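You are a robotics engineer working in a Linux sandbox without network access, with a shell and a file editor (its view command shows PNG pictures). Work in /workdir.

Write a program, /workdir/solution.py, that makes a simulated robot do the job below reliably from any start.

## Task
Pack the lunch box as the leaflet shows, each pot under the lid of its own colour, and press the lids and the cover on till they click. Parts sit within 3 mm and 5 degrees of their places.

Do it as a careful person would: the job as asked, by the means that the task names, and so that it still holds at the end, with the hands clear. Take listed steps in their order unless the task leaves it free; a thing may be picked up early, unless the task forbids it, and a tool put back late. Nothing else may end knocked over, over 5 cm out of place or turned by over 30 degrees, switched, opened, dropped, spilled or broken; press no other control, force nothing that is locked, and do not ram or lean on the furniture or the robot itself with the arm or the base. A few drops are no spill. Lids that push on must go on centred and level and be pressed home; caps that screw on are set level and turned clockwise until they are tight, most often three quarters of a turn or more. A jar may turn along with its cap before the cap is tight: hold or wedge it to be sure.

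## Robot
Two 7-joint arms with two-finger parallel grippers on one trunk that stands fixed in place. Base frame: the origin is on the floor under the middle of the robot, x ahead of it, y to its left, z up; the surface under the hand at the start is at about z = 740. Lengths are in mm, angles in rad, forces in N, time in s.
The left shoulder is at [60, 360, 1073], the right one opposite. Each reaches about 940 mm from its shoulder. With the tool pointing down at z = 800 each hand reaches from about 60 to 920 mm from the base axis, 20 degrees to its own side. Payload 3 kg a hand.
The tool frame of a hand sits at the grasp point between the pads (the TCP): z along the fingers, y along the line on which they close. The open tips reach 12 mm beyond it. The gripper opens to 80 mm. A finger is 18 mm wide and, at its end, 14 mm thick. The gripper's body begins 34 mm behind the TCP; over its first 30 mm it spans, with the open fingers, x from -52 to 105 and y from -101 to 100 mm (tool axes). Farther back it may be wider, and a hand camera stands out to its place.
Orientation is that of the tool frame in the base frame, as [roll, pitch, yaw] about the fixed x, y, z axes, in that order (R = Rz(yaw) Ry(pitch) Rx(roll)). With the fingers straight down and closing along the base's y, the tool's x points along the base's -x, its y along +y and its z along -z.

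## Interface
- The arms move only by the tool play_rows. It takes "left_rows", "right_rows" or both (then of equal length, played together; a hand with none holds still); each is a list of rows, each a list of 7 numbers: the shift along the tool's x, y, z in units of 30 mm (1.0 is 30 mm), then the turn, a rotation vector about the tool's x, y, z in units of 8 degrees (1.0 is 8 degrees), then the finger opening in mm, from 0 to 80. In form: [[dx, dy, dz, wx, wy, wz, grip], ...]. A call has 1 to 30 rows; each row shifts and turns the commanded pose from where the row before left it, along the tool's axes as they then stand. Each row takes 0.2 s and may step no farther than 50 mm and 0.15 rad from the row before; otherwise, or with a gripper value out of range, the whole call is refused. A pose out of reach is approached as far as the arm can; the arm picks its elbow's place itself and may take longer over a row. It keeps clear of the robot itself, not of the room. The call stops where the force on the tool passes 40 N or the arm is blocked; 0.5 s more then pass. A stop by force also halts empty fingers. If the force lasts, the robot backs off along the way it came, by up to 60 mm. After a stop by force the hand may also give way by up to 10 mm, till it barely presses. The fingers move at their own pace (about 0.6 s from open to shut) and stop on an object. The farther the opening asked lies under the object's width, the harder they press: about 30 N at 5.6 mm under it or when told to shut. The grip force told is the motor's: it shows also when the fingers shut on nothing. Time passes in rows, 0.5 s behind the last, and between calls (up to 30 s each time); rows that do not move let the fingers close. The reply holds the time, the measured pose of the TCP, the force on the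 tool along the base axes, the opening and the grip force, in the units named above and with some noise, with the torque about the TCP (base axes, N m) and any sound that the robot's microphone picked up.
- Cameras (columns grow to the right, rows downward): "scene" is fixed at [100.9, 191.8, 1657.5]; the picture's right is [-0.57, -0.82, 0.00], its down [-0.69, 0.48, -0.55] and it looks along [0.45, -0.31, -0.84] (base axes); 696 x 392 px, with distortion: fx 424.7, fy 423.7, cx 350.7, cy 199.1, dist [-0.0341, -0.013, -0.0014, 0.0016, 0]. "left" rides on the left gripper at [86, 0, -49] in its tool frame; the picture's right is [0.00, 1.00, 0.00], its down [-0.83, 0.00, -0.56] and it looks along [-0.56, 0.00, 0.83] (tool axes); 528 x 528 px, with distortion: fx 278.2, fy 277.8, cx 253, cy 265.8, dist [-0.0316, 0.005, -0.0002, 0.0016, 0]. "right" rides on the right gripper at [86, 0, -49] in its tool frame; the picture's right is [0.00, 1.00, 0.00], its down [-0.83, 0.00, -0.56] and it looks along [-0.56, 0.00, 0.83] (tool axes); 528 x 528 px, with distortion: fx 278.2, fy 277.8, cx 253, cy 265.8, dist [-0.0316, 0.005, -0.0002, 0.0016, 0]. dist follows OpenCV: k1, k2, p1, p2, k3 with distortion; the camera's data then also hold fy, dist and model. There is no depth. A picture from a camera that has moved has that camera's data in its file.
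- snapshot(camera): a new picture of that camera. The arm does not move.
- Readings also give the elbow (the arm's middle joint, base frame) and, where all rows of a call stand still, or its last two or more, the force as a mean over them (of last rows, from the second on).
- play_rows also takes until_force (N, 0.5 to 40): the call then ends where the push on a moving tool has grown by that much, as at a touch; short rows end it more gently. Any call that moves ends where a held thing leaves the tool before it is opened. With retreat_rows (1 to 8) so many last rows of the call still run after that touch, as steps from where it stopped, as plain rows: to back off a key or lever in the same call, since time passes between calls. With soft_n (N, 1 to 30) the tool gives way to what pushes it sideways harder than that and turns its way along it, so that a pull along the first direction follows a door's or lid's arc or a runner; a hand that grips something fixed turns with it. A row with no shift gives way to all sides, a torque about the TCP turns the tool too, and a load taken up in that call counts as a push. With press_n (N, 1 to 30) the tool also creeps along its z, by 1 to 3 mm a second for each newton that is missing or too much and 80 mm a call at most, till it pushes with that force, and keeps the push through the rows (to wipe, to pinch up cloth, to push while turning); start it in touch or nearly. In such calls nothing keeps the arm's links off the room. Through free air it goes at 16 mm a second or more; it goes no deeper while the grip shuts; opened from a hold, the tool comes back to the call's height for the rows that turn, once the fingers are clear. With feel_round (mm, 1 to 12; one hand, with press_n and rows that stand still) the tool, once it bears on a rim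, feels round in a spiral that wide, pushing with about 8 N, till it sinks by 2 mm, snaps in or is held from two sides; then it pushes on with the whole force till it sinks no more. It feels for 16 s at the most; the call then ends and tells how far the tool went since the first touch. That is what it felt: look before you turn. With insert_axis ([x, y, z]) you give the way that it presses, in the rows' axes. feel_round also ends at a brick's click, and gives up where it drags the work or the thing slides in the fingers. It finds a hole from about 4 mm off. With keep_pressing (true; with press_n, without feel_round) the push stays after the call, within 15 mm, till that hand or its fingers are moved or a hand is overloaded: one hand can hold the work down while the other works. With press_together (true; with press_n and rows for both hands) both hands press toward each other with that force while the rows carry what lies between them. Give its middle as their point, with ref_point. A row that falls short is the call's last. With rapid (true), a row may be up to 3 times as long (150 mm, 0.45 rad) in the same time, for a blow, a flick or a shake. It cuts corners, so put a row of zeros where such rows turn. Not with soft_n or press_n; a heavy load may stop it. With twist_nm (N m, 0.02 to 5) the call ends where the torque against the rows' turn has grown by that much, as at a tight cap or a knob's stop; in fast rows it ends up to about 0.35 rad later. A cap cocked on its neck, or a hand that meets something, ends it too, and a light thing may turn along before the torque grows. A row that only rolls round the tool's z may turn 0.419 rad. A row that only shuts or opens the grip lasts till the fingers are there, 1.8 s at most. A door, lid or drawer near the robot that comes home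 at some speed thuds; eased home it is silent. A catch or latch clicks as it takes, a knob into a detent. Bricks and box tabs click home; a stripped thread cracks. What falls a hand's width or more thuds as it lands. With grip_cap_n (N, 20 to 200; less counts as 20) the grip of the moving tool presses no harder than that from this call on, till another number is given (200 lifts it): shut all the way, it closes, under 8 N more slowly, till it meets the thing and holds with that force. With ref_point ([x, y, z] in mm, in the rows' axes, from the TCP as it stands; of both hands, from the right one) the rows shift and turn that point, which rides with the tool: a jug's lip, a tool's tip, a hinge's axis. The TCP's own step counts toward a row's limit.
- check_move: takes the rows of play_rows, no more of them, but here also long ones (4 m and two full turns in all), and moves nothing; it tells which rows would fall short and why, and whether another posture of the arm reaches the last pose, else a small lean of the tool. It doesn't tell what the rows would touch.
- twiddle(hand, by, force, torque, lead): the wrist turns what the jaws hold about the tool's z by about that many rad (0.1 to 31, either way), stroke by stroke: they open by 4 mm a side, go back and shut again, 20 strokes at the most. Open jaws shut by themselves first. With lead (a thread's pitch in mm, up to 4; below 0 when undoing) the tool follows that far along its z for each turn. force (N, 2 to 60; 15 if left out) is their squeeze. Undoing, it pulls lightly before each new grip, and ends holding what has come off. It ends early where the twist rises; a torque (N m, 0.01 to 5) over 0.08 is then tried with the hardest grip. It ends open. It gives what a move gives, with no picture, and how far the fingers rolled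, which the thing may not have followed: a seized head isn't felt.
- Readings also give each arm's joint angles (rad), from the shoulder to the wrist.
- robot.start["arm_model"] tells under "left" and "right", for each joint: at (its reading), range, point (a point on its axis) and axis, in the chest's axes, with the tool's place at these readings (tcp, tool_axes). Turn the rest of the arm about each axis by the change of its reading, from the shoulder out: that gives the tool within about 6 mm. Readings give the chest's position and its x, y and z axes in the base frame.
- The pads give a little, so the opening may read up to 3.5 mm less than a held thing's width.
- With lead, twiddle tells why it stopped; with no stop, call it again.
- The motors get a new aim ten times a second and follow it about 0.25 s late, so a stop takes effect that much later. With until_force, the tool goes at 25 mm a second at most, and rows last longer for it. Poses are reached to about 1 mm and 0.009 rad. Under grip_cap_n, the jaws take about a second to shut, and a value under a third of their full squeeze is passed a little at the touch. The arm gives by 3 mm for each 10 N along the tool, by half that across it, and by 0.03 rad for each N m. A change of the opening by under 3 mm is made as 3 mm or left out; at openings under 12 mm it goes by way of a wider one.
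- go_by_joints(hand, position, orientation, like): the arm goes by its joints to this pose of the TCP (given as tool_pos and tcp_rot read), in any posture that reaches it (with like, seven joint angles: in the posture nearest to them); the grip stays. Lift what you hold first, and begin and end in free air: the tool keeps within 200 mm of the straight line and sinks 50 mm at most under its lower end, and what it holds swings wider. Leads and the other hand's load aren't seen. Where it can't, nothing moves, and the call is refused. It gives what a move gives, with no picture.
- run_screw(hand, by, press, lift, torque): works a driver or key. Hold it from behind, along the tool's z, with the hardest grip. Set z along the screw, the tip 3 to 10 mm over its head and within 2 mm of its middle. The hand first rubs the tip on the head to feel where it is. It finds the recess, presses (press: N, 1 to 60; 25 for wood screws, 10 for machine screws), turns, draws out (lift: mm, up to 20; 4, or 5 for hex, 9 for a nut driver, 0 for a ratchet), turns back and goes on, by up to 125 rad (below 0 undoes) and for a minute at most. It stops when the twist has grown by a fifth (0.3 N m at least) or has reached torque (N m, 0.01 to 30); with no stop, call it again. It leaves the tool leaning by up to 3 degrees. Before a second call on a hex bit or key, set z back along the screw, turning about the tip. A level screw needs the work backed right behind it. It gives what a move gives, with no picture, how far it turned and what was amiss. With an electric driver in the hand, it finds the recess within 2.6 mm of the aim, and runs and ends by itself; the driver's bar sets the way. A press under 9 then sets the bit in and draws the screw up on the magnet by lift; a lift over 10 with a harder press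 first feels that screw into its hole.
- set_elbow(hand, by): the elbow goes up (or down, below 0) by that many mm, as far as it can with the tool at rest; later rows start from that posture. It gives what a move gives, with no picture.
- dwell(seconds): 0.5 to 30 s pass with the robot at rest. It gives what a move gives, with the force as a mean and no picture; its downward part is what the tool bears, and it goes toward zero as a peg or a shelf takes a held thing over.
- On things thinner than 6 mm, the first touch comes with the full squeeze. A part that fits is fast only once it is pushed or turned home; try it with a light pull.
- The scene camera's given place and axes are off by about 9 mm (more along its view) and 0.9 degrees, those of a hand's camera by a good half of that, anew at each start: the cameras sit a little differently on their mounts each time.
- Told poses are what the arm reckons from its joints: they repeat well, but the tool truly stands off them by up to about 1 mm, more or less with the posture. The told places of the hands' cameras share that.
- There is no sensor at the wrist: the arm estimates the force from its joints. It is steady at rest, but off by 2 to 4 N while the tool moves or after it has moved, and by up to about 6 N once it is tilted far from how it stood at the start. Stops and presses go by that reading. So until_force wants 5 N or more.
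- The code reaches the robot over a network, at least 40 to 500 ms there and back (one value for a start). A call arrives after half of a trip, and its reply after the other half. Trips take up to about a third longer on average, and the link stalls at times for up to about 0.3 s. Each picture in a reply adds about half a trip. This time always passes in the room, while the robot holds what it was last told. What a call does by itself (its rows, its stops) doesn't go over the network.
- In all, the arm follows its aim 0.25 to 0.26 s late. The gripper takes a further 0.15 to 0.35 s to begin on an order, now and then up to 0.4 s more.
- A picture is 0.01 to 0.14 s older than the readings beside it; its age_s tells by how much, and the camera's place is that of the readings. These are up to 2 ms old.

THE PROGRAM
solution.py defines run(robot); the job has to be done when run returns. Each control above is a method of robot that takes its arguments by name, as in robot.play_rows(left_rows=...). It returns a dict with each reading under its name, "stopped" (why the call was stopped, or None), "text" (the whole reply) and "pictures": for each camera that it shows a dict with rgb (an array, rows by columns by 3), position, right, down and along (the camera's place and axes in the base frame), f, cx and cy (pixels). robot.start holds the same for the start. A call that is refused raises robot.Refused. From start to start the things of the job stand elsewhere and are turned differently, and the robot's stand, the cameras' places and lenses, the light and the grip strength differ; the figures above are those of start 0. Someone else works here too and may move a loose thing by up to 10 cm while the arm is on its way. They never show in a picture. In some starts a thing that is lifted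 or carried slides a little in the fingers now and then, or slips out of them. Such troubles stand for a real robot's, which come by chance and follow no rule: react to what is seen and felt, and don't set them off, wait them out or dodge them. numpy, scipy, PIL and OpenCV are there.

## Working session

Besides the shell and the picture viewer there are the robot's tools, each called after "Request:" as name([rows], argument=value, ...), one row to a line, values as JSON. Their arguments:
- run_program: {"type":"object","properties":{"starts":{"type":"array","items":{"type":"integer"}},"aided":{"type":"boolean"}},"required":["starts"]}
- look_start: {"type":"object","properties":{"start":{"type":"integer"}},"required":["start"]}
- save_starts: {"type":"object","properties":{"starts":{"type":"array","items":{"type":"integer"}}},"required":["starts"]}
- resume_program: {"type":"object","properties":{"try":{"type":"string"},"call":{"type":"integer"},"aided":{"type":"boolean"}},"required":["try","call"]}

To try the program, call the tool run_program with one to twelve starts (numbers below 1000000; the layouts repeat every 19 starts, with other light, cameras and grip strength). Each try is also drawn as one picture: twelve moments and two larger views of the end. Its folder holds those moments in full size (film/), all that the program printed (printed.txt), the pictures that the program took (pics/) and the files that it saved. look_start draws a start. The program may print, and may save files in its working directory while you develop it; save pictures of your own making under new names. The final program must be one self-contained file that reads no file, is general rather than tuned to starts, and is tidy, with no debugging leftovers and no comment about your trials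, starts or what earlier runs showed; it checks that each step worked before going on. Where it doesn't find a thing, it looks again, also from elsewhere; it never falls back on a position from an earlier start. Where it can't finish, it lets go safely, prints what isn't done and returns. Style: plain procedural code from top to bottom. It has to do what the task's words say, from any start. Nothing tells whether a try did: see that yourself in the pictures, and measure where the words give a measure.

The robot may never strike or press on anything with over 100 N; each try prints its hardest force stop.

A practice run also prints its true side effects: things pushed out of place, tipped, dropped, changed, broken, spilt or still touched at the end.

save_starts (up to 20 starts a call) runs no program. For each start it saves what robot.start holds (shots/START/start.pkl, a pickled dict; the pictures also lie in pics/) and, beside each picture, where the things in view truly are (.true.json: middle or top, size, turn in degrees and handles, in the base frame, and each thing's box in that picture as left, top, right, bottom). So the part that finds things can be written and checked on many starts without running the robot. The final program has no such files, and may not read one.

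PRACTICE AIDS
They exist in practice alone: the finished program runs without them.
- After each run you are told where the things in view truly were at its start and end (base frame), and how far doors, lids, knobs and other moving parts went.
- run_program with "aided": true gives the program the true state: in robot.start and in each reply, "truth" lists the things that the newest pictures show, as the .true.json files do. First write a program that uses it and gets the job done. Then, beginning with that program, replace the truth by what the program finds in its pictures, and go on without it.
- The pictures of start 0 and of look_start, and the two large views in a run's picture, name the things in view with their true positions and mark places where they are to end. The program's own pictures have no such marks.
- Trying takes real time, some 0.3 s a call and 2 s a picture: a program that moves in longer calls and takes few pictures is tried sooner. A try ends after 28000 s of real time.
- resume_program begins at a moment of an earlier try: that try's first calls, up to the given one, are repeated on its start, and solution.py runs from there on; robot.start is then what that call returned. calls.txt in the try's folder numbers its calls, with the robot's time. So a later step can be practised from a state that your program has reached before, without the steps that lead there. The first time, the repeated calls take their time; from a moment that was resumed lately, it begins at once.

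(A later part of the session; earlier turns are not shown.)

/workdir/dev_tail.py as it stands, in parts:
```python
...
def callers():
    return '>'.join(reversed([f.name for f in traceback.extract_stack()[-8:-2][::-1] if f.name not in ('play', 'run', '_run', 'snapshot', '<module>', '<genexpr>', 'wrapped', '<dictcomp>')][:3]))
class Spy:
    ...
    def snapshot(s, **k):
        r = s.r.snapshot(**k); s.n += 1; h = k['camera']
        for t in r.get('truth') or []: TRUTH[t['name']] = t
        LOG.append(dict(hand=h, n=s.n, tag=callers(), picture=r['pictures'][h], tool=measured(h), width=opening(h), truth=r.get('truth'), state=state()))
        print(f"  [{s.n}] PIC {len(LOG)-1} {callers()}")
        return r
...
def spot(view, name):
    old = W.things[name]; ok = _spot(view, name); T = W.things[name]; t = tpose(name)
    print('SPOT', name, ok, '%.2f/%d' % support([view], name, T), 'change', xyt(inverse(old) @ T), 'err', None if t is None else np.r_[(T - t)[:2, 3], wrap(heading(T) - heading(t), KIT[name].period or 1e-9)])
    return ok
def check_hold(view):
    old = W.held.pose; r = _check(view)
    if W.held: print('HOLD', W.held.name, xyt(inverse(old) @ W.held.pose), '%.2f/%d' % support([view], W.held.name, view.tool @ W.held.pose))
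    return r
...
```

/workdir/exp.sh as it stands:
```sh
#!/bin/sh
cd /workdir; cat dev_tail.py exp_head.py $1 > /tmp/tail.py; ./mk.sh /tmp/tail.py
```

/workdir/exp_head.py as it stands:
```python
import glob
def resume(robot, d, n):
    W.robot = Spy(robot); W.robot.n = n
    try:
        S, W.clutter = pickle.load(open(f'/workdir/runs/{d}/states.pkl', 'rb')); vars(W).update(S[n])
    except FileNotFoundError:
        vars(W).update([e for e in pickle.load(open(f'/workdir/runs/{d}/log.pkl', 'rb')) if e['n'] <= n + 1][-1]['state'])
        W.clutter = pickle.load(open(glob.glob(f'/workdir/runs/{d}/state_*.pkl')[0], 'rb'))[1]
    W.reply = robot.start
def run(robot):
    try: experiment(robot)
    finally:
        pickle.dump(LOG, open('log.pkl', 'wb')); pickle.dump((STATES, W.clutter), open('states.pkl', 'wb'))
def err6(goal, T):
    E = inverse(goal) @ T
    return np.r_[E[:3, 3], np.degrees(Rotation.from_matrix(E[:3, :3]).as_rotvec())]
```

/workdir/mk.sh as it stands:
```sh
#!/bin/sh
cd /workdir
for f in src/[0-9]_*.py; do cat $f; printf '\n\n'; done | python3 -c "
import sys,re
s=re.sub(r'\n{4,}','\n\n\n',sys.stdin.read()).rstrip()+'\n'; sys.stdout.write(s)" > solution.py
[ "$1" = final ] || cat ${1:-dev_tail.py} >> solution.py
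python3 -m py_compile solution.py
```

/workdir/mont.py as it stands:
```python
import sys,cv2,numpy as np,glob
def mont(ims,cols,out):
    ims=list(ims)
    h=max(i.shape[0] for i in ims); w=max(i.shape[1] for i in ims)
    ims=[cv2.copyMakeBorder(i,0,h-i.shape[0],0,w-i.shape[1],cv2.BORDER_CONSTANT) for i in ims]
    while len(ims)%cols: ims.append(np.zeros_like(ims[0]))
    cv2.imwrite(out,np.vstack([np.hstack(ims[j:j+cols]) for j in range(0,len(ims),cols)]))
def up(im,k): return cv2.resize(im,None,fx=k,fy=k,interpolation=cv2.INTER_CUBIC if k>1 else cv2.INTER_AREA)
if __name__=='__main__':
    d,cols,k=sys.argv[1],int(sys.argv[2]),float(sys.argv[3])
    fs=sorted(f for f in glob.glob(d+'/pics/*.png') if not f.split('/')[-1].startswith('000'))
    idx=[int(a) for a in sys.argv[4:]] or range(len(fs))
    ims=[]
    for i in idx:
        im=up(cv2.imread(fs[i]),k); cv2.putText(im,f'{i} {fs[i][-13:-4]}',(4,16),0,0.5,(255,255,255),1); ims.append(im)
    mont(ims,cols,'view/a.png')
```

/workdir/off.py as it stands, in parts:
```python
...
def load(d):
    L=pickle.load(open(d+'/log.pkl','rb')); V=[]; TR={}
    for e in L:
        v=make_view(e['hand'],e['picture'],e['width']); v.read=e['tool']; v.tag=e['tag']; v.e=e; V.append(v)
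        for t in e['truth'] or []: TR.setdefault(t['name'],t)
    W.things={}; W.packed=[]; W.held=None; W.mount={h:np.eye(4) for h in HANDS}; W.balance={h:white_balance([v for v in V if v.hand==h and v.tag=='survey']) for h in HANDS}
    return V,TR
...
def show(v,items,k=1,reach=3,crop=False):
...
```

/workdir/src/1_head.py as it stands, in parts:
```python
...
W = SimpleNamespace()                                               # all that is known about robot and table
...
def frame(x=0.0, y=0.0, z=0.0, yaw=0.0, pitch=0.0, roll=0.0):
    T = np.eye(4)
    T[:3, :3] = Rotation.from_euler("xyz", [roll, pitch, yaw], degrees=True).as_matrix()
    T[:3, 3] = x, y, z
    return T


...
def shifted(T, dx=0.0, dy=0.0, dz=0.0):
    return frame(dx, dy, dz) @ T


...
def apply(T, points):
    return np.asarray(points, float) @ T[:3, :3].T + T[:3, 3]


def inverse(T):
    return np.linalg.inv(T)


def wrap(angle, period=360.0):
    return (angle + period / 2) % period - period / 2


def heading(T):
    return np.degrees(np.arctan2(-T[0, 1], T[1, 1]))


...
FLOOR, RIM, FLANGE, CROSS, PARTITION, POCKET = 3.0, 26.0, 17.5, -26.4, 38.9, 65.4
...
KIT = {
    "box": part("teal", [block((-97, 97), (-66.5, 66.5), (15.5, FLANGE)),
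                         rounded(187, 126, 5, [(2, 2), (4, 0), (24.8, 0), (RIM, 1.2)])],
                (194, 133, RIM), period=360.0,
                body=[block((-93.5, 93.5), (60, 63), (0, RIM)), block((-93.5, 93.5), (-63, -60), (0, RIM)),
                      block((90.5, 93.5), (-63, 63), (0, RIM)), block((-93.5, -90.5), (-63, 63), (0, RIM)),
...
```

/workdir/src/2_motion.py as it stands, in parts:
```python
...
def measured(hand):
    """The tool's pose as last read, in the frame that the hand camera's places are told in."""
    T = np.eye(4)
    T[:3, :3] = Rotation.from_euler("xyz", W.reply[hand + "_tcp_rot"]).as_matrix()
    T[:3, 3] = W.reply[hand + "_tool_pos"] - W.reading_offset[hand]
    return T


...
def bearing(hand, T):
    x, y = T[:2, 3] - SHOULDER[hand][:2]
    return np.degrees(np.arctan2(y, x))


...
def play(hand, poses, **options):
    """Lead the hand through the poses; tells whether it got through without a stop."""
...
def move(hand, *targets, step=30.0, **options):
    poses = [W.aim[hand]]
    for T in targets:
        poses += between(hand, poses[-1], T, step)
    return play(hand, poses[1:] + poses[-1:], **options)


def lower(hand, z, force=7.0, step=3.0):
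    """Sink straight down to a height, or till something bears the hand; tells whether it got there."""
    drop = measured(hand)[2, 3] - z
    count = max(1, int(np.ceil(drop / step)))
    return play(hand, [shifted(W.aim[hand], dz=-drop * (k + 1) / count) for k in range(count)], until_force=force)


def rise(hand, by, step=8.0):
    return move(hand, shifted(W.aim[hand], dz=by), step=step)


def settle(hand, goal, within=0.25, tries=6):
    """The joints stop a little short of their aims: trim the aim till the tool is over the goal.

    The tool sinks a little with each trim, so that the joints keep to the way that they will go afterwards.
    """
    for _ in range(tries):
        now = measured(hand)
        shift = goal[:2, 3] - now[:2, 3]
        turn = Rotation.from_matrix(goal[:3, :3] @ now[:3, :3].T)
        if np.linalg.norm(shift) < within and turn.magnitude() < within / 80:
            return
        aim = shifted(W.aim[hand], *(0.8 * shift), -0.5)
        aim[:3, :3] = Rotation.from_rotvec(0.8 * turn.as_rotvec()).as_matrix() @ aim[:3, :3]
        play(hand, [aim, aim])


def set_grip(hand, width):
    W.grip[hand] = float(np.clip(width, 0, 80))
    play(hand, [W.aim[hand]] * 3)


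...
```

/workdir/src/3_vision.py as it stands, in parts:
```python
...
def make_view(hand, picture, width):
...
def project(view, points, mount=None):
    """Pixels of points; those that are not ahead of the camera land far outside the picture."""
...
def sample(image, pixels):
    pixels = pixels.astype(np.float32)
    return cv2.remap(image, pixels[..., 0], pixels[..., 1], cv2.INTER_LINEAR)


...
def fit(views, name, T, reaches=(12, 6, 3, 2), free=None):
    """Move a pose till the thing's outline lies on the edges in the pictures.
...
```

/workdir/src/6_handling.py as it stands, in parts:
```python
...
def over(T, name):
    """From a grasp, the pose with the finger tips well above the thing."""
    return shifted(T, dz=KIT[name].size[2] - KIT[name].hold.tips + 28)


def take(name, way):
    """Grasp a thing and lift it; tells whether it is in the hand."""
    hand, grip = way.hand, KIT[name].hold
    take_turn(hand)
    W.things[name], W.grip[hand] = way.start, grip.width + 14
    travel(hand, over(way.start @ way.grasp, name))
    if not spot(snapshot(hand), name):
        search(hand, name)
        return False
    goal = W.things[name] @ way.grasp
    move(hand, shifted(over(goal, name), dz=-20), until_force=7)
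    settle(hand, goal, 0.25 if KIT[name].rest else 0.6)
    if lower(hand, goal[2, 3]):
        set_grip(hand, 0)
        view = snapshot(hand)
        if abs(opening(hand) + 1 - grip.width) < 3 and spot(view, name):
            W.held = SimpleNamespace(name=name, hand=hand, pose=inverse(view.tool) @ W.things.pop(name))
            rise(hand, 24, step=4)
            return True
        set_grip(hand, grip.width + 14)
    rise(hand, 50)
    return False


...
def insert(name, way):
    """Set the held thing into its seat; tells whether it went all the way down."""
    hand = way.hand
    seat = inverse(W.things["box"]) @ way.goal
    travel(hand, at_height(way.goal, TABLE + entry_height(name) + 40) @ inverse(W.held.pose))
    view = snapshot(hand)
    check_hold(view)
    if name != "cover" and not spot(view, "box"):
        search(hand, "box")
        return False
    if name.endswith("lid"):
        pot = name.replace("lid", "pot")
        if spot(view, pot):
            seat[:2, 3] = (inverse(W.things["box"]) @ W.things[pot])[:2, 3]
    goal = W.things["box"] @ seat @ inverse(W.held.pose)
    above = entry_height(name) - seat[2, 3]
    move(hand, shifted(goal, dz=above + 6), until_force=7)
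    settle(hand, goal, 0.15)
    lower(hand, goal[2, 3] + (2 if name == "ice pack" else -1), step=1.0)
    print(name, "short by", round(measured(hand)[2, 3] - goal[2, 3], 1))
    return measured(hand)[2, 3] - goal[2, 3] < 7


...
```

Request:
resume_program(try="008_start8", call=88)

```text
start 8: the program ran to its end; ended at 221 s after 28 calls; force stops 0; side effects: lb long is still touched; picture: runs/009_start8/film.png
truly, at the start (base frame, mm): lunch box middle [568.0, -135.0, 753.0], turned 165.0 degrees; white divider middle [491.0, -364.0, 760.0], turned -101.0 degrees; orange divider middle [532.0, -372.0, 760.0], turned -101.0 degrees; red pot middle [568.0, 147.0, 761.0], turned -84.0 degrees; yellow pot middle [678.0, 6.0, 761.0], turned -124.0 degrees; green pot middle [478.0, 130.0, 761.0], turned 64.0 degrees; blue pot middle [679.0, 161.0, 761.0], turned -156.0 degrees; ice pack middle [752.0, -177.0, 757.0], turned 17.0 degrees; picnic spoon middle [606.0, -371.0, 746.0], turned -175.0 degrees; red lid middle [563.0, 22.0, 746.0], turned 162.0 degrees; yellow lid middle [767.0, -54.0, 746.0], turned 22.0 degrees; green lid middle [334.0, -19.0, 746.0], turned -177.0 degrees; blue lid middle [806.0, 159.0, 746.0], turned 38.0 degrees; lunch box cover middle [732.0, -358.0, 768.0], turned -90.0 degrees; grinding cone middle [530.0, 285.0, 753.0], turned -90.0 degrees; dome nut middle [592.0, 285.0, 751.0], turned -90.0 degrees
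truly, at the end (base frame, mm): lunch box middle [568.0, -135.0, 753.0], turned 165.0 degrees; white divider middle [594.0, -141.0, 760.0], turned 165.0 degrees; orange divider middle [532.0, -372.0, 760.0], turned -101.0 degrees; red pot middle [568.0, 147.0, 761.0], turned -84.0 degrees; yellow pot middle [678.0, 6.0, 761.0], turned -124.0 degrees; green pot middle [478.0, 130.0, 761.0], turned 64.0 degrees; blue pot middle [679.0, 161.0, 761.0], turned -156.0 degrees; ice pack middle [752.0, -177.0, 757.0], turned 17.0 degrees; picnic spoon middle [606.0, -371.0, 746.0], turned -175.0 degrees; red lid middle [563.0, 22.0, 746.0], turned 162.0 degrees; yellow lid middle [767.0, -54.0, 746.0], turned 22.0 degrees; green lid middle [334.0, -19.0, 746.0], turned -177.0 degrees; blue lid middle [806.0, 159.0, 746.0], turned 38.0 degrees; lunch box cover middle [732.0, -358.0, 768.0], turned -90.0 degrees; slotted block middle [511.0, -368.0, 746.0], turned -101.0 degrees; leaflet middle [929.0, -126.0, 873.0], turned -89.0 degrees
] w 3.5 42.5
E  rest [ 0.21 -0.09  0.01 -0.06  0.13 -0.07]
  [101] _run_module_as_main>_run_code>experiment r n=3 pos [ 595.  -141.3  796.7] F [-0.5  0.6 -0.8] w 3.5 43.1
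E  +3 [ 0.04  0.06  2.61 -0.06  0.13 -0.07]
  [102] _run_code>experiment>move r n=2 pos [ 592.4 -136.3  819.6] F [-1.1  1.3 -1.8] w 3.5 43.0
  [103] _run_module_as_main>_run_code>experiment r n=6 pos [ 595.1 -141.5  799.2] F [-0.7  0.9 -1. ] w 3.5 43.1
E 3 [-0.11 -0.1   0.11 -0.06  0.24 -0.02]
  [104] _run_module_as_main>_run_code>experiment r n=2 pos [ 595.1 -141.5  799.4] F [-0.7  0.8 -0.9] w 3.5 42.5
E  rest [-0.11 -0.1  -0.09 -0.06  0.24 -0.02]
  [105] _run_module_as_main>_run_code>experiment r n=3 pos [ 595.1 -141.4  795.9] F [-0.4  0.5 -1. ] w 3.5 43.0
E  +3 [-0.08 -0.02  3.41 -0.06  0.24 -0.02]
  [106] _run_code>experiment>move r n=2 pos [ 592.3 -136.8  819.4] F [ 0.6  0.9 -0.1] w 3.5 43.0
  [107] _run_module_as_main>_run_code>experiment r n=6 pos [ 595.2 -141.5  799.4] F [0.5 0.5 0.4] w 3.5 42.7
E 4 [-0.2  -0.08 -0.09  0.23 -0.27  0.1 ]
  [108] _run_module_as_main>_run_code>experiment r n=2 pos [ 595.2 -141.5  799.6] F [0.5 0.5 0.4] w 3.5 42.9
E  rest [-0.2  -0.08 -0.29  0.23 -0.27  0.1 ]
  [109] _run_module_as_main>_run_code>experiment r n=3 pos [ 595.  -141.6  796.8] F [0.3 0.6 0.6] w 3.5 43.0
E  +3 [-0.04 -0.23  2.51  0.23 -0.27  0.1 ]
  [110] _run_code>experiment>move r n=2 pos [ 591.8 -136.5  819.3] F [ 0.3  1.  -0.3] w 3.5 43.1
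  [111] _run_module_as_main>_run_code>experiment r n=6 pos [ 594.8 -141.1  799.4] F [-0.2  1.7  0.5] w 3.5 42.8
E 5 [ 0.29  0.2  -0.09 -0.01  0.24 -0.07]
  [112] _run_module_as_main>_run_code>experiment r n=2 pos [ 594.9 -141.1  799.5] F [-0.1  1.7  0.5] w 3.5 42.8
E  rest [ 0.19  0.23 -0.19 -0.01  0.24 -0.07]
  [113] PIC 1 _run_module_as_main>_run_code>experiment
HOLD white divider [-0.    0.03 -0.    0.01] 1.00/144
SPOT box True 1.00/308 change [ 0.32 -0.01  0.    0.02] err None
  [114] _run_module_as_main>_run_code>experiment r n=3 pos [ 594.9 -141.   796.7] F [0.  1.4 0.3] w 3.5 43.2
E  +3 [ 0.28  0.36  2.71 -0.06  0.24 -0.07]
  [115] _run_code>experiment>lower r n=26 pos [ 595.2 -141.3  773.5] F [-0.3  0.4  0.9] w 3.5 42.8 stopped in row 26 (right hand): the force on the tool changed by as much as was asked; the commanded pose now 
E end [-0.08  0.16 -1.09 -0.01  0.18 -0.07]
  [116] PIC 2 _run_module_as_main>_run_code>experiment
HOLD white divider [-0.15  0.01  0.   -0.  ] 1.00/123
SPOT box True 0.97/200 change [ 1.59 -0.14  0.    0.15] err None
```

```bash
cd /workdir; d=$(ls -d runs/* | tail -1); grep -E '^(E|HOLD|SPOT)' $d/printed.txt
```

```text
HOLD white divider [-0.36  0.05  0.    0.04] 1.00/144
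SPOT box True 0.99/275 change [-0.85 -0.39  0.   -0.46] err None
E 0 [ 0.14  0.04 -0.49 -0.18  0.07 -0.07]
E  rest [ 0.17  0.13 -0.49 -0.18  0.07 -0.07]
E  +3 [ 0.07  0.15  2.21 -0.18  0.07 -0.07]
E 1 [ 0.24  0.01 -0.09  0.18 -0.33  0.1 ]
E  rest [ 0.21 -0.09 -0.19  0.18 -0.33  0.1 ]
E  +3 [ 0.04  0.06  2.91  0.18 -0.33  0.1 ]
E 2 [ 0.21 -0.09  0.11 -0.06  0.13 -0.07]
E  rest [ 0.21 -0.09  0.01 -0.06  0.13 -0.07]
E  +3 [ 0.04  0.06  2.61 -0.06  0.13 -0.07]
E 3 [-0.11 -0.1   0.11 -0.06  0.24 -0.02]
E  rest [-0.11 -0.1  -0.09 -0.06  0.24 -0.02]
E  +3 [-0.08 -0.02  3.41 -0.06  0.24 -0.02]
E 4 [-0.2  -0.08 -0.09  0.23 -0.27  0.1 ]
E  rest [-0.2  -0.08 -0.29  0.23 -0.27  0.1 ]
E  +3 [-0.04 -0.23  2.51  0.23 -0.27  0.1 ]
E 5 [ 0.29  0.2  -0.09 -0.01  0.24 -0.07]
E  rest [ 0.19  0.23 -0.19 -0.01  0.24 -0.07]
HOLD white divider [-0.    0.03 -0.    0.01] 1.00/144
SPOT box True 1.00/308 change [ 0.32 -0.01  0.    0.02] err None
E  +3 [ 0.28  0.36  2.71 -0.06  0.24 -0.07]
E end [-0.08  0.16 -1.09 -0.01  0.18 -0.07]
HOLD white divider [-0.15  0.01  0.   -0.  ] 1.00/123
SPOT box True 0.97/200 change [ 1.59 -0.14  0.    0.15] err None
```

```bash
cd /workdir; python3 - <<'E'
s=open('src/2_motion.py').read()
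a=s.index('def settle('); b=s.index('def set_grip(')
s=s[:a]+'''def line_up(hand, goal, within, point=np.eye(4)):
    """Come down to a pose so that a point of the tool is off by no more than `within`.

    The joints stop a little short of their aims, but alike each time on the same path: so the tool comes down
    the same short path again with a corrected aim.
    """
    side = frame(yaw=bearing(hand, goal))[:2, 1]
    aim, wanted = goal, goal @ point
    for _ in range(4):
        path = [shifted(aim @ frame(yaw=1.5 * off, pitch=off, roll=off), *(4 * off * side), dz)
                for off, dz in ((1, 20), (1, 20), (0.5, 15), (0, 10), (0, 5), (0, 2), (0, 0), (0, 0))]
        if not move(hand, path[0]) or not play(hand, path[1:], until_force=12):
            return False
        reached = measured(hand) @ point
        shift, turn = wanted[:2, 3] - reached[:2, 3], wrap(heading(wanted) - heading(reached))
        if np.linalg.norm(shift) < within and abs(turn) < within / 1.5:
            break
        aim = frame(*(wanted[:2, 3] + shift), 0, turn) @ frame(*-wanted[:2, 3]) @ aim
    return True


'''+s[b:]
open('src/2_motion.py','w').write(s)
s=open('src/6_handling.py').read()
s=s.replace('''    move(hand, shifted(over(goal, name), dz=-20), until_force=7)
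    settle(hand, goal, 0.25 if KIT[name].rest else 0.6)
    if lower(hand, goal[2, 3]):''','''    if line_up(hand, shifted(over(goal, name), dz=-22), 0.3 if KIT[name].rest else 0.8) and lower(hand, goal[2, 3]):''')
s=s.replace('''    move(hand, shifted(goal, dz=above + 6), until_force=7)
    settle(hand, goal, 0.15)
''','''    line_up(hand, shifted(goal, dz=above + 3), 0.25, W.held.pose)
''')
open('src/6_handling.py','w').write(s)
s=open('dev_tail.py').read()
s=s.replace("'<dictcomp>')","'<dictcomp>', '_run_module_as_main', '_run_code', 'main')")
open('dev_tail.py','w').write(s)
E
cat > e1.py <<'E'
def experiment(robot):
    resume(robot,'008_start8',88); h='right'; name='white divider'
    hover=W.aim[h]
    for off in [(0,0,0)]+[(s*d,0,0) for d in (.5,1,1.5) for s in (1,-1)]+[(0,s*d,0) for d in (.5,1,1.5) for s in (1,-1)]+[(0,0,s*d) for d in (.5,1) for s in (1,-1)]:
        move(h,hover); view=snapshot(h); check_hold(view); spot(view,'box')
        seat=W.things['box']@KIT[name].seat@frame(yaw=180)
        goal=seat@frame(off[0],off[1],0,off[2])@inverse(W.held.pose)
        line_up(h,shifted(goal,dz=26),.2,W.held.pose); e=err6(seat,measured(h)@W.held.pose)
        ok=lower(h,goal[2,3]+12,step=1.0)
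        print('E',off,'at',e,'then',ok,err6(seat,measured(h)@W.held.pose),np.array(W.reply[h+'_force']),np.array(W.reply[h+'_ft_torque']))
        rise(h,18,4)
E
./exp.sh e1.py
```

```text
(no output)
```

Request:
resume_program(try="008_start8", call=88)

```text
start 8: the program ran to its end; ended at 491 s after 186 calls; force stops 0; side effects: lb long is still touched; picture: runs/010_start8/film.png
truly, at the start (base frame, mm): lunch box middle [568.0, -135.0, 753.0], turned 165.0 degrees; white divider middle [491.0, -364.0, 760.0], turned -101.0 degrees; orange divider middle [532.0, -372.0, 760.0], turned -101.0 degrees; red pot middle [568.0, 147.0, 761.0], turned -84.0 degrees; yellow pot middle [678.0, 6.0, 761.0], turned -124.0 degrees; green pot middle [478.0, 130.0, 761.0], turned 64.0 degrees; blue pot middle [679.0, 161.0, 761.0], turned -156.0 degrees; ice pack middle [752.0, -177.0, 757.0], turned 17.0 degrees; picnic spoon middle [606.0, -371.0, 746.0], turned -175.0 degrees; red lid middle [563.0, 22.0, 746.0], turned 162.0 degrees; yellow lid middle [767.0, -54.0, 746.0], turned 22.0 degrees; green lid middle [334.0, -19.0, 746.0], turned -177.0 degrees; blue lid middle [806.0, 159.0, 746.0], turned 38.0 degrees; lunch box cover middle [732.0, -358.0, 768.0], turned -90.0 degrees; grinding cone middle [530.0, 285.0, 753.0], turned -90.0 degrees; dome nut middle [592.0, 285.0, 751.0], turned -90.0 degrees
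truly, at the end (base frame, mm): lunch box middle [567.0, -134.0, 753.0], turned 165.0 degrees; white divider middle [592.0, -141.0, 798.0], turned 164.0 degrees; orange divider middle [532.0, -372.0, 760.0], turned -101.0 degrees; red pot middle [568.0, 147.0, 761.0], turned -84.0 degrees; yellow pot middle [678.0, 6.0, 761.0], turned -124.0 degrees; green pot middle [478.0, 130.0, 761.0], turned 64.0 degrees; blue pot middle [679.0, 161.0, 761.0], turned -156.0 degrees; ice pack middle [752.0, -177.0, 757.0], turned 17.0 degrees; picnic spoon middle [606.0, -371.0, 746.0], turned -175.0 degrees; red lid middle [563.0, 22.0, 746.0], turned 162.0 degrees; yellow lid middle [767.0, -54.0, 746.0], turned 22.0 degrees; green lid middle [334.0, -19.0, 746.0], turned -177.0 degrees; blue lid middle [806.0, 159.0, 746.0], turned 38.0 degrees; lunch box cover middle [732.0, -358.0, 768.0], turned -90.0 degrees; slotted block middle [511.0, -368.0, 746.0], turned -101.0 degrees; leaflet middle [929.0, -126.0, 873.0], turned -89.0 degrees
  1.  -0.2] w 3.5 42.9
  [254] experiment>line_up r n=7 pos [ 593.2 -140.3  798.5] F [-0.1  1.  -0.8] w 3.5 42.7
  [255] experiment>line_up>move r n=2 pos [ 591.5 -136.4  819. ] F [-0.6  1.  -1.3] w 3.5 42.9
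  [256] experiment>line_up r n=7 pos [ 593.1 -140.6  798.7] F [ 0.5  1.1 -0.4] w 3.5 42.9
  [257] experiment>line_up>move r n=2 pos [ 591.1 -135.7  819. ] F [ 1.3  1.2 -0.5] w 3.5 43.3
  [258] experiment>line_up r n=7 pos [ 593.4 -139.3  798.5] F [0.6 1.3 0. ] w 3.5 42.9
  [259] experiment>line_up>move r n=2 pos [ 591.3 -136.4  819. ] F [-0.1 -0.1 -0.8] w 3.5 43.0
  [260] experiment>line_up r n=7 pos [ 593.2 -139.9  798.6] F [-1.   1.2 -0.9] w 3.5 43.4
  [261] experiment>lower r n=15 pos [ 593.6 -139.4  792.5] F [-2.   0.9  1. ] w 3.5 43.1 stopped in row 13 (right hand): the force on the tool changed by as much as was asked; the commanded pose now 
E (0, 0, 1) at [ 0.04 -0.02 26.04 -0.05 -0.56  0.96] then False [ 0.44  0.57 19.94 -0.04 -0.85  1.01] [-2.   0.9  1. ] [-0.19 -0.46  0.06]
  [262] experiment>rise>move r n=6 pos [ 593.2 -139.8  809.9] F [-0.2  1.1 -0.7] w 3.5 43.0
  [263] experiment>move r n=2 pos [ 593.6 -141.9  834.9] F [-0.8  0.6 -1.1] w 3.5 42.7
  [264] PIC 16 experiment
HOLD white divider [ 0.    0.01  0.   -0.03] 1.00/146
SPOT box True 0.99/275 change [-0.09  0.65 -0.    0.19] err None
  [265] experiment>line_up>move r n=2 pos [ 591.4 -137.7  818.2] F [-1.5  0.8 -0.6] w 3.5 42.6
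  [266] experiment>line_up r n=7 pos [ 593.1 -141.5  797.6] F [-1.4  1.5 -0.2] w 3.5 43.0
  [267] experiment>line_up>move r n=2 pos [ 592.  -137.2  818. ] F [-0.3  1.9 -1. ] w 3.5 42.8
  [268] experiment>line_up r n=7 pos [ 593.4 -140.5  798. ] F [-1.1  2.1  0.1] w 3.5 42.7
  [269] experiment>line_up>move r n=2 pos [ 591.9 -136.8  817.7] F [-1.   1.2 -1. ] w 3.5 42.6
  [270] experiment>line_up r n=7 pos [ 593.7 -140.4  798.2] F [-0.6  1.1  0.3] w 3.5 43.1
  [271] experiment>line_up>move r n=2 pos [ 592.1 -136.9  818.2] F [ 0.1  1.2 -0.2] w 3.5 43.0
  [272] experiment>line_up r n=7 pos [ 593.6 -141.2  798. ] F [-0.2  1.2 -0.2] w 3.5 42.6
  [273] experiment>lower r n=14 pos [ 594.  -140.9  793.7] F [-0.7  0.8  0.9] w 3.5 42.5 stopped in row 9 (right hand): the force on the tool changed by as much as was asked; the commanded pose now l
E (0, 0, -1) at [ 0.21 -0.55 25.61 -0.05  0.36 -1.04] then False [ 0.58 -0.04 21.31  0.18  0.24 -1.1 ] [-0.7  0.8  0.9] [-0.29 -0.08  0.05]
  [274] experiment>rise>move r n=6 pos [ 593.5 -140.7  810.9] F [ 0.3  1.3 -2. ] w 3.5 43.1
```

```bash
cd /workdir; d=$(ls -d runs/* | tail -1); grep -E '^(E|HOLD|SPOT)' $d/printed.txt | sed 's/white divider//; s/err None//' | paste - - - | tr -s ' ' | sed 's/SPOT box True//'; grep -c line_up $d/printed.txt
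```

```text
HOLD [-0.36 0.05 -0. 0.05] 1.00/144	 0.99/275 change [-0.76 -0.21 -0. -0.46] 	E (0, 0, 0) at [-0.07 -0.11 26.92 0.18 -0.05 -0.04] then True [ 0.18 -0.25 11.12 0.18 -0.05 -0.04] [-0.3 0.7 -1. ] [-0.17 -0.21 0.17]
HOLD [-0.01 0.01 -0. -0. ] 1.00/145	 0.99/274 change [1.44 0.02 0. 0.01] 	E (0.5, 0, 0) at [ 0.05 0.29 26.59 0.24 0.13 -0.1 ] then True [ 0.39 0.18 11.49 0.24 0.13 -0.1 ] [-0.6 0.9 0.8] [-0.2 -0.23 0.24]
HOLD [-0.01 0.01 -0. 0.01] 1.00/146	 0.97/274 change [-0.58 -0.17 0. -0.04] 	E (-0.5, 0, 0) at [-0.76 -0.26 26.72 0.12 -0.27 -0.05] then True [-0.56 -0.21 10.82 0.12 -0.27 -0.05] [0.4 1.1 0.1] [-0.15 0.07 0.13]
HOLD [ 0.01 0. -0. 0. ] 1.00/145	 0.99/275 change [ 0.03 0. 0. -0. ] 	E (1, 0, 0) at [ 0.78 0.14 25.98 0.18 -0.16 0.13] then False [ 0.58 0. 21.57 0.06 -0.33 -0.04] [ 0.2 0.2 -1.1] [-0.09 -0.12 0.08]
HOLD [-0. 0.01 0. 0. ] 1.00/146	 1.00/274 change [-0.07 -0.23 -0. -0.03] 	E (-1, 0, 0) at [-0.51 -0.36 25.94 0.18 0.24 0.04] then True [-0.48 -0.46 11.54 0.18 0.24 0.04] [ 0. 2.4 -1.7] [-0.08 -0.19 0.11]
HOLD [ 0.01 -0.01 -0. -0. ] 1.00/144	 0.99/274 change [1.27 0.14 0. 0.02] 	E (1.5, 0, 0) at [ 1.48 0.69 25.82 0.24 0.36 -0.04] then True [ 0.93 0.43 12.12 0.24 0.36 -0.04] [0.2 0.4 1.1] [-0.15 -0.02 0.29]
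HOLD [-0.01 -0. 0. 0. ] 1.00/144	 1.00/276 change [-0.3 -0.39 0. 0.02] 	E (-1.5, 0, 0) at [-1.68 -0.07 25.68 -0.18 0.18 0.12] then False [-1.36 0.22 21.99 -0.11 0.64 0.23] [-0.2 0.2 0.6] [-0.12 -0.11 0.06]
HOLD [-0.01 -0.01 0. 0.01] 1.00/146	 0.98/275 change [-1.13 0.03 0. -0.02] 	E (0, 0.5, 0) at [ 0.07 0.5 26.1 0.18 -0.05 0.14] then True [ 0.01 0.69 12.7 0.18 -0.05 0.14] [-0.5 0.5 -0.3] [-0.2 -0.15 0.06]
HOLD [ 0.01 0. 0. -0.02] 1.00/144	 0.99/274 change [ 1.73 -0.29 0. 0.11] 	E (0, -0.5, 0) at [ 0.03 -0.51 26.65 0.06 -0.45 0.01] then True [ 0.22 -0.4 11.56 0.18 -0.45 0.01] [-0.5 0. 0.1] [-0.19 -0.17 -0.01]
HOLD [-0.01 -0.01 0. -0. ] 1.00/145	 0.99/273 change [-0.9 0. -0. -0.04] 	E (0, 1, 0) at [-0.22 0.93 26.32 0.18 -0.22 0.17] then False [ 0.1 0.91 20.62 0.18 -0.22 0.17] [-0.8 0.1 0.2] [-0.11 -0.12 0.08]
HOLD [0.02 0.01 0. 0.04] 1.00/145	 0.97/274 change [ 0.44 -0.14 -0. 0.03] 	E (0, -1, 0) at [-0.15 -1.01 25.99 0.06 0.07 0.07] then True [-0.4 -0.46 11.89 0.06 0.07 -0.04] [-0.9 1.4 0. ] [-0.32 -0.18 0.17]
HOLD [-0.01 -0.01 0. -0.05] 1.00/144	 0.99/275 change [-0.02 0.16 0. 0.02] 	E (0, 1.5, 0) at [-0.02 1.37 25.35 -0.05 0.07 -0.06] then False [ 0.33 1.99 20.85 -0.05 0.07 -0.06] [-0.7 -0.3 -0.2] [ 0.03 -0.07 0.13]
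HOLD [-0.01 0.01 -0. 0.02] 1.00/145	 0.99/275 change [-0. 0.01 0. -0.02] 	E (0, -1.5, 0) at [-0.15 -1.34 25.67 -0.05 -0.27 0.27] then False [-0.1 -0.77 20.39 0.06 0.36 0.38] [-1.2 0.5 -0.1] [-0.2 -0.24 0.08]
HOLD [-0. 0.01 -0. 0.04] 1.00/146	 0.96/274 change [-0.22 0.21 -0. -0.02] 	E (0, 0, 0.5) at [ 0.48 0.01 26.02 0.07 -0.45 0.61] then True [ 0.43 0.2 12.72 0.06 -0.45 0.5 ] [-0.7 1.1 0.5] [-0.23 -0.33 0.06]
HOLD [ 0.01 0.01 -0. -0.05] 1.00/144	 0.99/275 change [-0.24 -0.1 -0. 0.13] 	E (0, 0, -0.5) at [ 0.3 -0.23 26.62 0.06 -0.33 -0.66] then True [-0.04 0. 11.42 0.06 -0.22 -0.48] [-0.7 1.4 -0.1] [-0.26 -0.19 0.08]
HOLD [-0. -0.02 0. 0.05] 0.99/146	 0.99/274 change [ 0.49 -0.24 -0. -0.02] 	E (0, 0, 1) at [ 0.04 -0.02 26.04 -0.05 -0.56 0.96] then False [ 0.44 0.57 19.94 -0.04 -0.85 1.01] [-2. 0.9 1. ] [-0.19 -0.46 0.06]
HOLD [ 0. 0.01 0. -0.03] 1.00/146	 0.99/275 change [-0.09 0.65 -0. 0.19] 	E (0, 0, -1) at [ 0.21 -0.55 25.61 -0.05 0.36 -1.04] then False [ 0.58 -0.04 21.31 0.18 0.24 -1.1 ] [-0.7 0.8 0.9] [-0.29 -0.08 0.05]
118
```

```bash
cd /workdir; cat >> off.py <<'E'
def entries(d):
    L=pickle.load(open(d+'/log.pkl','rb'))
    for e in L: e['view']=make_view(e['hand'],e['picture'],e['width'])
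    return L
def use(e):
    import copy
    vars(W).update(copy.deepcopy(e['state'])); return e['view']
def xyt(T): return np.r_[T[:3, 3], heading(T)]
E
cat > t7.py <<'E'
from off import *
L=entries('runs/010_start8'); B0=L[1]['state']['things']['box']
for e in L:
    v=use(e); T=fit([v],'box',B0); T2=fit([v],'box',B0@frame(2,0))
    xs=np.arange(30,48,.1)
    P=np.array([[(x,y,RIM) for x in xs] for y in list(range(-50,-15,2))+list(range(15,50,2))])
    g=sample(v.rgb.astype(np.float32),project(v,apply(B0,P))).mean(0)[:,1]; d=np.gradient(cv2.GaussianBlur(g[:,None],(1,7),0)[:,0])
    print(xyt(inverse(B0)@T),xyt(inverse(B0)@T2),'partition %.1f %.1f'%(xs[d.argmax()],xs[d.argmin()]),v.tool[:3,3]-e['tool'][:3,3],e['picture'].get('age_s'))
v=use(L[1]); cv2.imwrite('view/a.png',show(v,[('box',W.things['box'])],2))
E
python3 t7.py
```

```text
[ 0. -0.  0. -0.] [ 0.02 -0.    0.    0.  ] partition 38.1 40.9 [ 0.2  -0.01 -0.02] 0.099
[1.44 0.02 0.   0.01] [1.69 0.02 0.   0.01] partition 38.1 41.0 [-0.2   0.08 -0.07] 0.119
[ 0.81 -0.14  0.   -0.04] [ 0.8  -0.14  0.   -0.04] partition 38.8 41.6 [-0.02  0.15  0.28] 0.128
[ 0.89 -0.14  0.   -0.04] [ 0.9  -0.14  0.   -0.04] partition 39.0 41.8 [-0.    0.08 -0.1 ] 0.128
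[ 0.82 -0.37  0.   -0.07] [ 0.82 -0.37  0.   -0.07] partition 38.5 41.4 [ 0.09  0.17 -0.09] 0.126
[ 2.1  -0.23  0.   -0.05] [ 2.1  -0.24  0.   -0.05] partition 38.5 41.3 [ 0.14 -0.06  0.37] 0.115
[ 1.79 -0.63  0.   -0.03] [ 1.77 -0.64  0.   -0.03] partition 38.6 41.4 [ 0.06 -0.31 -0.67] 0.115
[ 0.68 -0.6   0.   -0.05] [ 0.54 -0.6   0.   -0.04] partition 38.6 41.4 [-0.07 -0.37  0.45] 0.126
[ 2.46 -0.9   0.    0.07] [ 2.47 -0.9   0.    0.07] partition 38.6 41.4 [-0.14  0.26 -0.08] 0.102
[ 1.49 -0.9   0.    0.02] [ 1.5  -0.89  0.    0.01] partition 39.7 42.5 [ 0.04 -0.17 -0.07] 0.119
[ 1.92 -1.03  0.    0.04] [ 1.94 -1.03  0.    0.04] partition 39.7 42.5 [-0.2   0.36 -0.07] 0.101
[ 1.91 -0.88  0.    0.06] [ 1.92 -0.88  0.    0.06] partition 40.0 42.9 [-0.09 -0.03 -0.1 ] 0.127
[ 1.95 -0.87  0.    0.06] [ 1.92 -0.87  0.    0.06] partition 39.9 42.7 [0.19 0.07 0.07] 0.096
[ 1.71 -0.66  0.    0.03] [ 1.7  -0.66  0.    0.03] partition 39.7 42.6 [ 0.25 -0.15 -0.1 ] 0.112
[ 1.45 -0.77  0.    0.15] [ 3.61 -0.76  0.    0.16] partition 39.7 42.5 [-0.04 -0.06  0.2 ] 0.111
[ 1.91 -1.    0.    0.13] [ 1.9  -1.    0.    0.13] partition 39.9 42.6 [-0.18  0.13 -0.36] 0.121
[ 1.85 -0.35  0.    0.33] [ 1.84 -0.36  0.    0.33] partition 39.6 42.7 [0.   0.01 0.3 ] 0.1
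```

View /workdir/view/a.png

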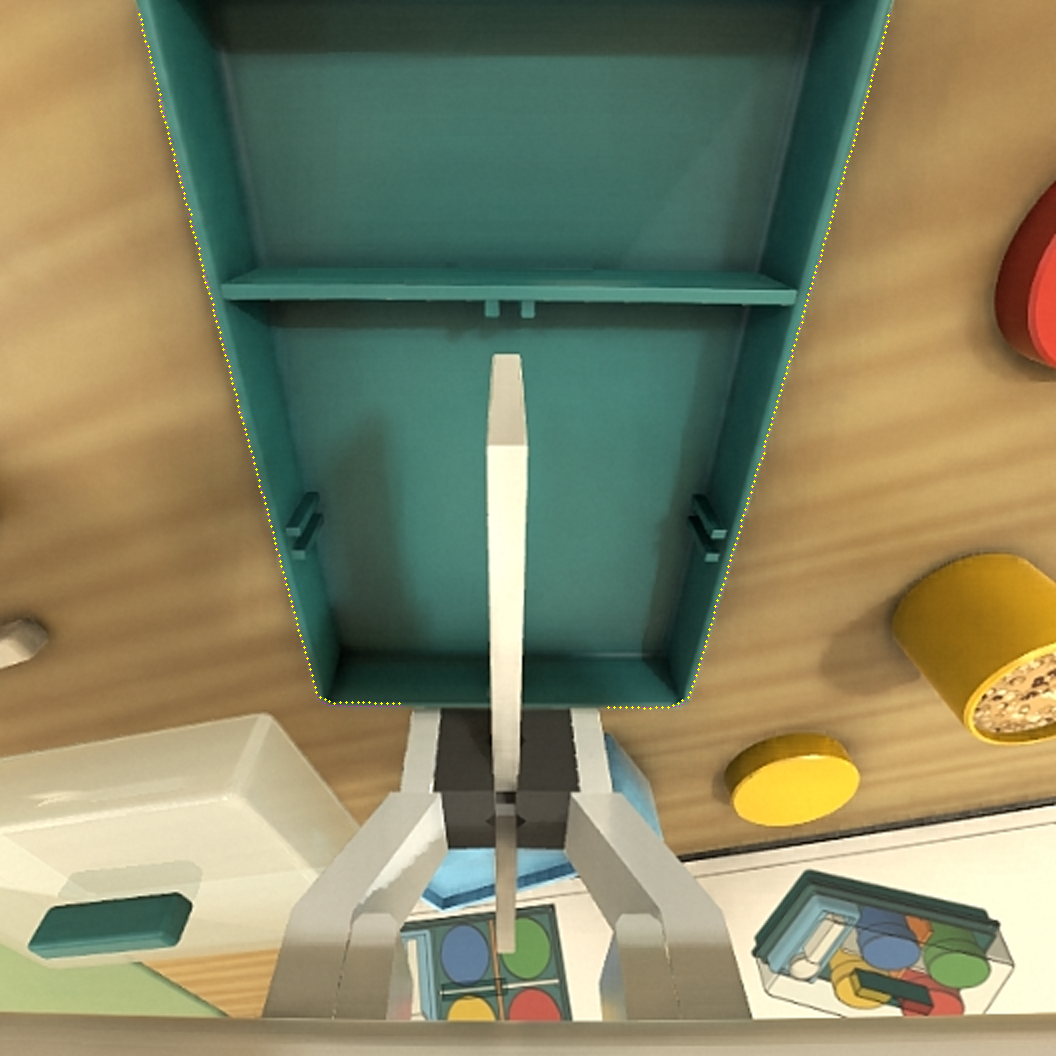

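```bash
cd /workdir; cat > e1.py <<'E'
def experiment(robot):
    resume(robot,'008_start8',88); h='right'; name='white divider'
    aim=shifted(W.aim[h],dz=-20); side=frame(yaw=bearing(h,aim))[:2,1]
    for tag,tilt,opt,amp in (('plain',0,{},1),('tilt',1,{},1),('guard',0,dict(until_force=12),1),('none',0,{},0),('big',1,{},3)):
        for k in range(7):
            path = [shifted(aim @ frame(yaw=1.5 * off*amp, pitch=off*tilt*amp, roll=off*tilt*amp), *(4 * off * side*amp), dz) for off, dz in ((1, 20), (1, 20), (0.5, 15), (0, 10), (0, 5), (0, 2), (0, 0), (0, 0))]
            move(h,path[0]); play(h,path[1:],**opt)
            print('E',tag,err6(aim,measured(h)),(1000*np.array(W.reply[h+'_joint angles'])).round().astype(int))
    for k in range(8):
        play(h,[aim]*2); print('E still',err6(aim,measured(h)),(1000*np.array(W.reply[h+'_joint angles'])).round().astype(int))
E
./exp.sh e1.py
```

```text
(no output)
```

Request:
resume_program(try="008_start8", call=88)

```text
start 8: the program ran to its end; ended at 305 s after 78 calls; force stops 0; side effects: lb long is still touched; picture: runs/011_start8/film.png
truly, at the start (base frame, mm): lunch box middle [568.0, -135.0, 753.0], turned 165.0 degrees; white divider middle [491.0, -364.0, 760.0], turned -101.0 degrees; orange divider middle [532.0, -372.0, 760.0], turned -101.0 degrees; red pot middle [568.0, 147.0, 761.0], turned -84.0 degrees; yellow pot middle [678.0, 6.0, 761.0], turned -124.0 degrees; green pot middle [478.0, 130.0, 761.0], turned 64.0 degrees; blue pot middle [679.0, 161.0, 761.0], turned -156.0 degrees; ice pack middle [752.0, -177.0, 757.0], turned 17.0 degrees; picnic spoon middle [606.0, -371.0, 746.0], turned -175.0 degrees; red lid middle [563.0, 22.0, 746.0], turned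 162.0 degrees; yellow lid middle [767.0, -54.0, 746.0], turned 22.0 degrees; green lid middle [334.0, -19.0, 746.0], turned -177.0 degrees; blue lid middle [806.0, 159.0, 746.0], turned 38.0 degrees; lunch box cover middle [732.0, -358.0, 768.0], turned -90.0 degrees; grinding cone middle [530.0, 285.0, 753.0], turned -90.0 degrees; dome nut middle [592.0, 285.0, 751.0], turned -90.0 degrees
truly, at the end (base frame, mm): lunch box middle [568.0, -135.0, 753.0], turned 165.0 degrees; white divider middle [592.0, -141.0, 803.0], turned 165.0 degrees; orange divider middle [532.0, -372.0, 760.0], turned -101.0 degrees; red pot middle [568.0, 147.0, 761.0], turned -84.0 degrees; yellow pot middle [678.0, 6.0, 761.0], turned -124.0 degrees; green pot middle [478.0, 130.0, 761.0], turned 64.0 degrees; blue pot middle [679.0, 161.0, 761.0], turned -156.0 degrees; ice pack middle [752.0, -177.0, 757.0], turned 17.0 degrees; picnic spoon middle [606.0, -371.0, 746.0], turned -175.0 degrees; red lid middle [563.0, 22.0, 746.0], turned 162.0 degrees; yellow lid middle [767.0, -54.0, 746.0], turned 22.0 degrees; green lid middle [334.0, -19.0, 746.0], turned -177.0 degrees; blue lid middle [806.0, 159.0, 746.0], turned 38.0 degrees; lunch box cover middle [732.0, -358.0, 768.0], turned -90.0 degrees; slotted block middle [511.0, -368.0, 746.0], turned -101.0 degrees; leaflet middle [929.0, -126.0, 873.0], turned -89.0 degrees
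-1.5] w 3.5 42.4
  [150] experiment r n=7 pos [ 594.  -141.3  815.8] F [-0.4  1.4 -0.8] w 3.5 42.9
E big [-0.08 -0.19 -0.43 -0.06  0.13  0.2 ] [ 375  496   12 2112    0  534  649]
  [151] experiment>move r n=3 pos [ 589.  -130.2  836.4] F [ 0.1 -0.4 -0.9] w 3.5 43.0
  [152] experiment r n=7 pos [ 593.9 -141.9  815.6] F [ 1.2  0.5 -0.1] w 3.5 42.9
E big [-0.13 -0.8  -0.23 -0.06 -0.04 -0.2 ] [ 377  496   10 2115   -2  529  642]
  [153] experiment>move r n=3 pos [ 588.8 -130.8  836.3] F [ 0.6  0.1 -1.2] w 3.5 42.7
  [154] experiment r n=7 pos [ 593.3 -141.6  816.4] F [-0.6  0.3 -1.8] w 3.5 42.4
E big [ 0.52 -0.66 -1.03 -0.12 -0.05  0.26] [ 379  494    9 2117    2  527  648]
  [155] experiment>move r n=3 pos [ 589.1 -130.5  836.4] F [-0.7 -0.3 -1.6] w 3.5 43.2
  [156] experiment r n=7 pos [ 593.6 -141.   815.8] F [-1.1  0.9  0. ] w 3.5 43.5
E big [ 0.39 -0.01 -0.43 -0.06 -0.16  0.09] [ 384  494    5 2117   -3  527  651]
  [157] experiment>move r n=3 pos [ 588.9 -129.9  835.9] F [ 0.3  0.6 -0.1] w 3.5 43.6
  [158] experiment r n=7 pos [ 593.4 -140.9  816.4] F [-1.2  0.5  0.1] w 3.5 42.9
E big [ 0.61  0.04 -1.03 -0.06  0.07 -0.08] [ 382  494    7 2115    2  532  644]
  [159] experiment r n=2 pos [ 593.4 -140.9  816.5] F [-1.1  0.5  0.1] w 3.5 43.3
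E still [ 0.61  0.04 -1.13 -0.06  0.07 -0.08] [ 382  494    7 2115    2  532  644]
  [160] experiment r n=2 pos [ 593.4 -140.9  816.5] F [-1.2  0.5  0.1] w 3.5 43.2
E still [ 0.61  0.04 -1.13 -0.06  0.07 -0.08] [ 382  494    7 2115    2  532  644]
  [161] experiment r n=2 pos [ 593.4 -140.9  816.5] F [-1.2  0.5  0. ] w 3.5 43.4
E still [ 0.61  0.04 -1.13 -0.06  0.07 -0.08] [ 382  494    7 2115    2  532  644]
  [162] experiment r n=2 pos [ 593.4 -140.9  816.5] F [-1.2  0.4  0. ] w 3.5 43.2
E still [ 0.61  0.04 -1.13 -0.06  0.07 -0.08] [ 382  494    7 2115    2  532  644]
  [163] experiment r n=2 pos [ 593.4 -140.9  816.5] F [-1.1  0.4  0.1] w 3.5 43.1
E still [ 0.61  0.04 -1.13 -0.06  0.07 -0.08] [ 382  494    7 2115    2  532  644]
  [164] experiment r n=2 pos [ 593.4 -140.9  816.5] F [-1.2  0.5  0.2] w 3.5 42.7
E still [ 0.61  0.04 -1.13 -0.06  0.07 -0.08] [ 382  494    7 2115    2  532  644]
  [165] experiment r n=2 pos [ 593.4 -140.9  816.5] F [-1.2  0.4  0. ] w 3.5 42.6
E still [ 0.61  0.04 -1.13 -0.06  0.07 -0.08] [ 382  494    7 2115    2  532  644]
  [166] experiment r n=2 pos [ 593.4 -140.9  816.5] F [-1.2  0.4  0.1] w 3.5 43.1
E still [ 0.61  0.04 -1.13 -0.06  0.07 -0.08] [ 382  494    7 2115    2  532  644]
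```

```bash
cd /workdir; d=$(ls -d runs/* | tail -1); grep -E '^(E|HOLD|SPOT)' $d/printed.txt | tr -s ' '
```

```text
E plain [-0.08 -0.19 -0.83 -0.06 0.18 0.03] [ 360 496 28 2114 -16 532 654]
E plain [ 0.5 -0.35 -0.53 -0.06 0.18 0.09] [ 361 496 26 2115 -14 532 658]
E plain [ 0.58 -0.06 -0.53 -0.12 0.07 0.03] [ 361 496 26 2115 -14 531 656]
E plain [ 0.02 -0.22 -0.43 -0.12 0.07 0.03] [ 361 496 26 2114 -14 531 654]
E plain [ 0.09 -0.34 -1.03 -0.18 0.13 0.15] [ 361 496 26 2114 -12 534 654]
E plain [ 0.09 -0.34 0.07 0.12 -0.16 0.03] [ 368 496 19 2115 -21 529 661]
E plain [-0.01 -0.73 -0.83 0.05 0.18 0.03] [ 363 494 24 2114 -14 534 654]
E tilt [ 0.18 -0.78 -0.83 0.05 0.01 0.03] [ 365 494 23 2115 -16 534 654]
E tilt [-0.23 -0.77 -0.53 -0.06 -0.16 -0.08] [ 367 494 21 2117 -17 527 656]
E tilt [-0.08 -0.61 -0.43 -0.35 0.07 0.03] [ 361 496 24 2115 -9 527 649]
E tilt [-0.05 -0.1 -0.53 0.12 0.24 -0.08] [ 365 497 23 2110 -12 539 651]
E tilt [-0.01 -0.32 -0.33 -0.35 0.07 -0.2 ] [ 363 496 24 2115 -7 527 646]
E tilt [ 0.23 -0.59 -0.03 -0.23 0.13 -0.2 ] [ 363 496 23 2115 -7 529 646]
E tilt [-0.05 -0.1 -0.83 -0.06 -0.22 0.2 ] [ 372 494 16 2117 -12 525 658]
E guard [-0.1 -0.29 0.17 -0.06 -0.16 -0.08] [ 372 496 16 2115 -14 525 653]
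E guard [-0.47 -0.5 -0.63 -0.06 -0.16 -0.08] [ 372 496 16 2115 -12 529 653]
E guard [-0.49 -0.6 -0.63 0.05 -0.05 -0.2 ] [ 370 496 16 2114 -12 531 649]
E guard [ 0.41 -0.32 -0.53 0.05 -0.05 0.03] [ 374 494 16 2115 -10 531 654]
E guard [-0.03 -0.41 -0.33 0.05 -0.05 -0.08] [ 372 496 16 2114 -10 531 651]
E guard [-0.59 -0.57 -1.03 0.05 0.07 0.03] [ 372 494 16 2114 -9 534 649]
E guard [-0.57 -0.89 -0.24 0.05 0.07 0.03] [ 372 496 16 2112 -9 534 649]
E none [-0.11 -1.11 -0.64 0.05 0.07 0.03] [ 372 496 16 2114 -9 532 649]
E none [-0.18 -0.99 -0.34 0.05 0.07 0.03] [ 372 496 16 2114 -7 532 649]
E none [-0.31 -1.06 -1.04 0.05 0.07 0.03] [ 372 494 16 2114 -7 534 649]
E none [-0.5 -1.01 -0.64 0.05 0.07 0.03] [ 372 496 16 2114 -7 534 649]
E none [-0.33 -1.16 -0.74 0.05 0.07 0.03] [ 372 494 14 2114 -7 534 649]
E none [-0.21 -1.09 -0.24 0.05 0.07 0.03] [ 372 496 14 2114 -7 532 649]
E none [-0.52 -1.11 -1.14 0.05 0.07 0.03] [ 372 494 14 2114 -7 534 649]
E big [-0.25 -0.46 -0.23 -0.06 0.24 0.15] [ 372 496 16 2112 -2 536 648]
E big [-0.45 -0.82 -0.84 -0.06 0.07 -0.2 ] [ 374 496 12 2114 -5 531 644]
E big [-0.08 -0.19 -0.43 -0.06 0.13 0.2 ] [ 375 496 12 2112 0 534 649]
E big [-0.13 -0.8 -0.23 -0.06 -0.04 -0.2 ] [ 377 496 10 2115 -2 529 642]
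E big [ 0.52 -0.66 -1.03 -0.12 -0.05 0.26] [ 379 494 9 2117 2 527 648]
E big [ 0.39 -0.01 -0.43 -0.06 -0.16 0.09] [ 384 494 5 2117 -3 527 651]
E big [ 0.61 0.04 -1.03 -0.06 0.07 -0.08] [ 382 494 7 2115 2 532 644]
E still [ 0.61 0.04 -1.13 -0.06 0.07 -0.08] [ 382 494 7 2115 2 532 644]
E still [ 0.61 0.04 -1.13 -0.06 0.07 -0.08] [ 382 494 7 2115 2 532 644]
E still [ 0.61 0.04 -1.13 -0.06 0.07 -0.08] [ 382 494 7 2115 2 532 644]
E still [ 0.61 0.04 -1.13 -0.06 0.07 -0.08] [ 382 494 7 2115 2 532 644]
E still [ 0.61 0.04 -1.13 -0.06 0.07 -0.08] [ 382 494 7 2115 2 532 644]
E still [ 0.61 0.04 -1.13 -0.06 0.07 -0.08] [ 382 494 7 2115 2 532 644]
E still [ 0.61 0.04 -1.13 -0.06 0.07 -0.08] [ 382 494 7 2115 2 532 644]
E still [ 0.61 0.04 -1.13 -0.06 0.07 -0.08] [ 382 494 7 2115 2 532 644]
```

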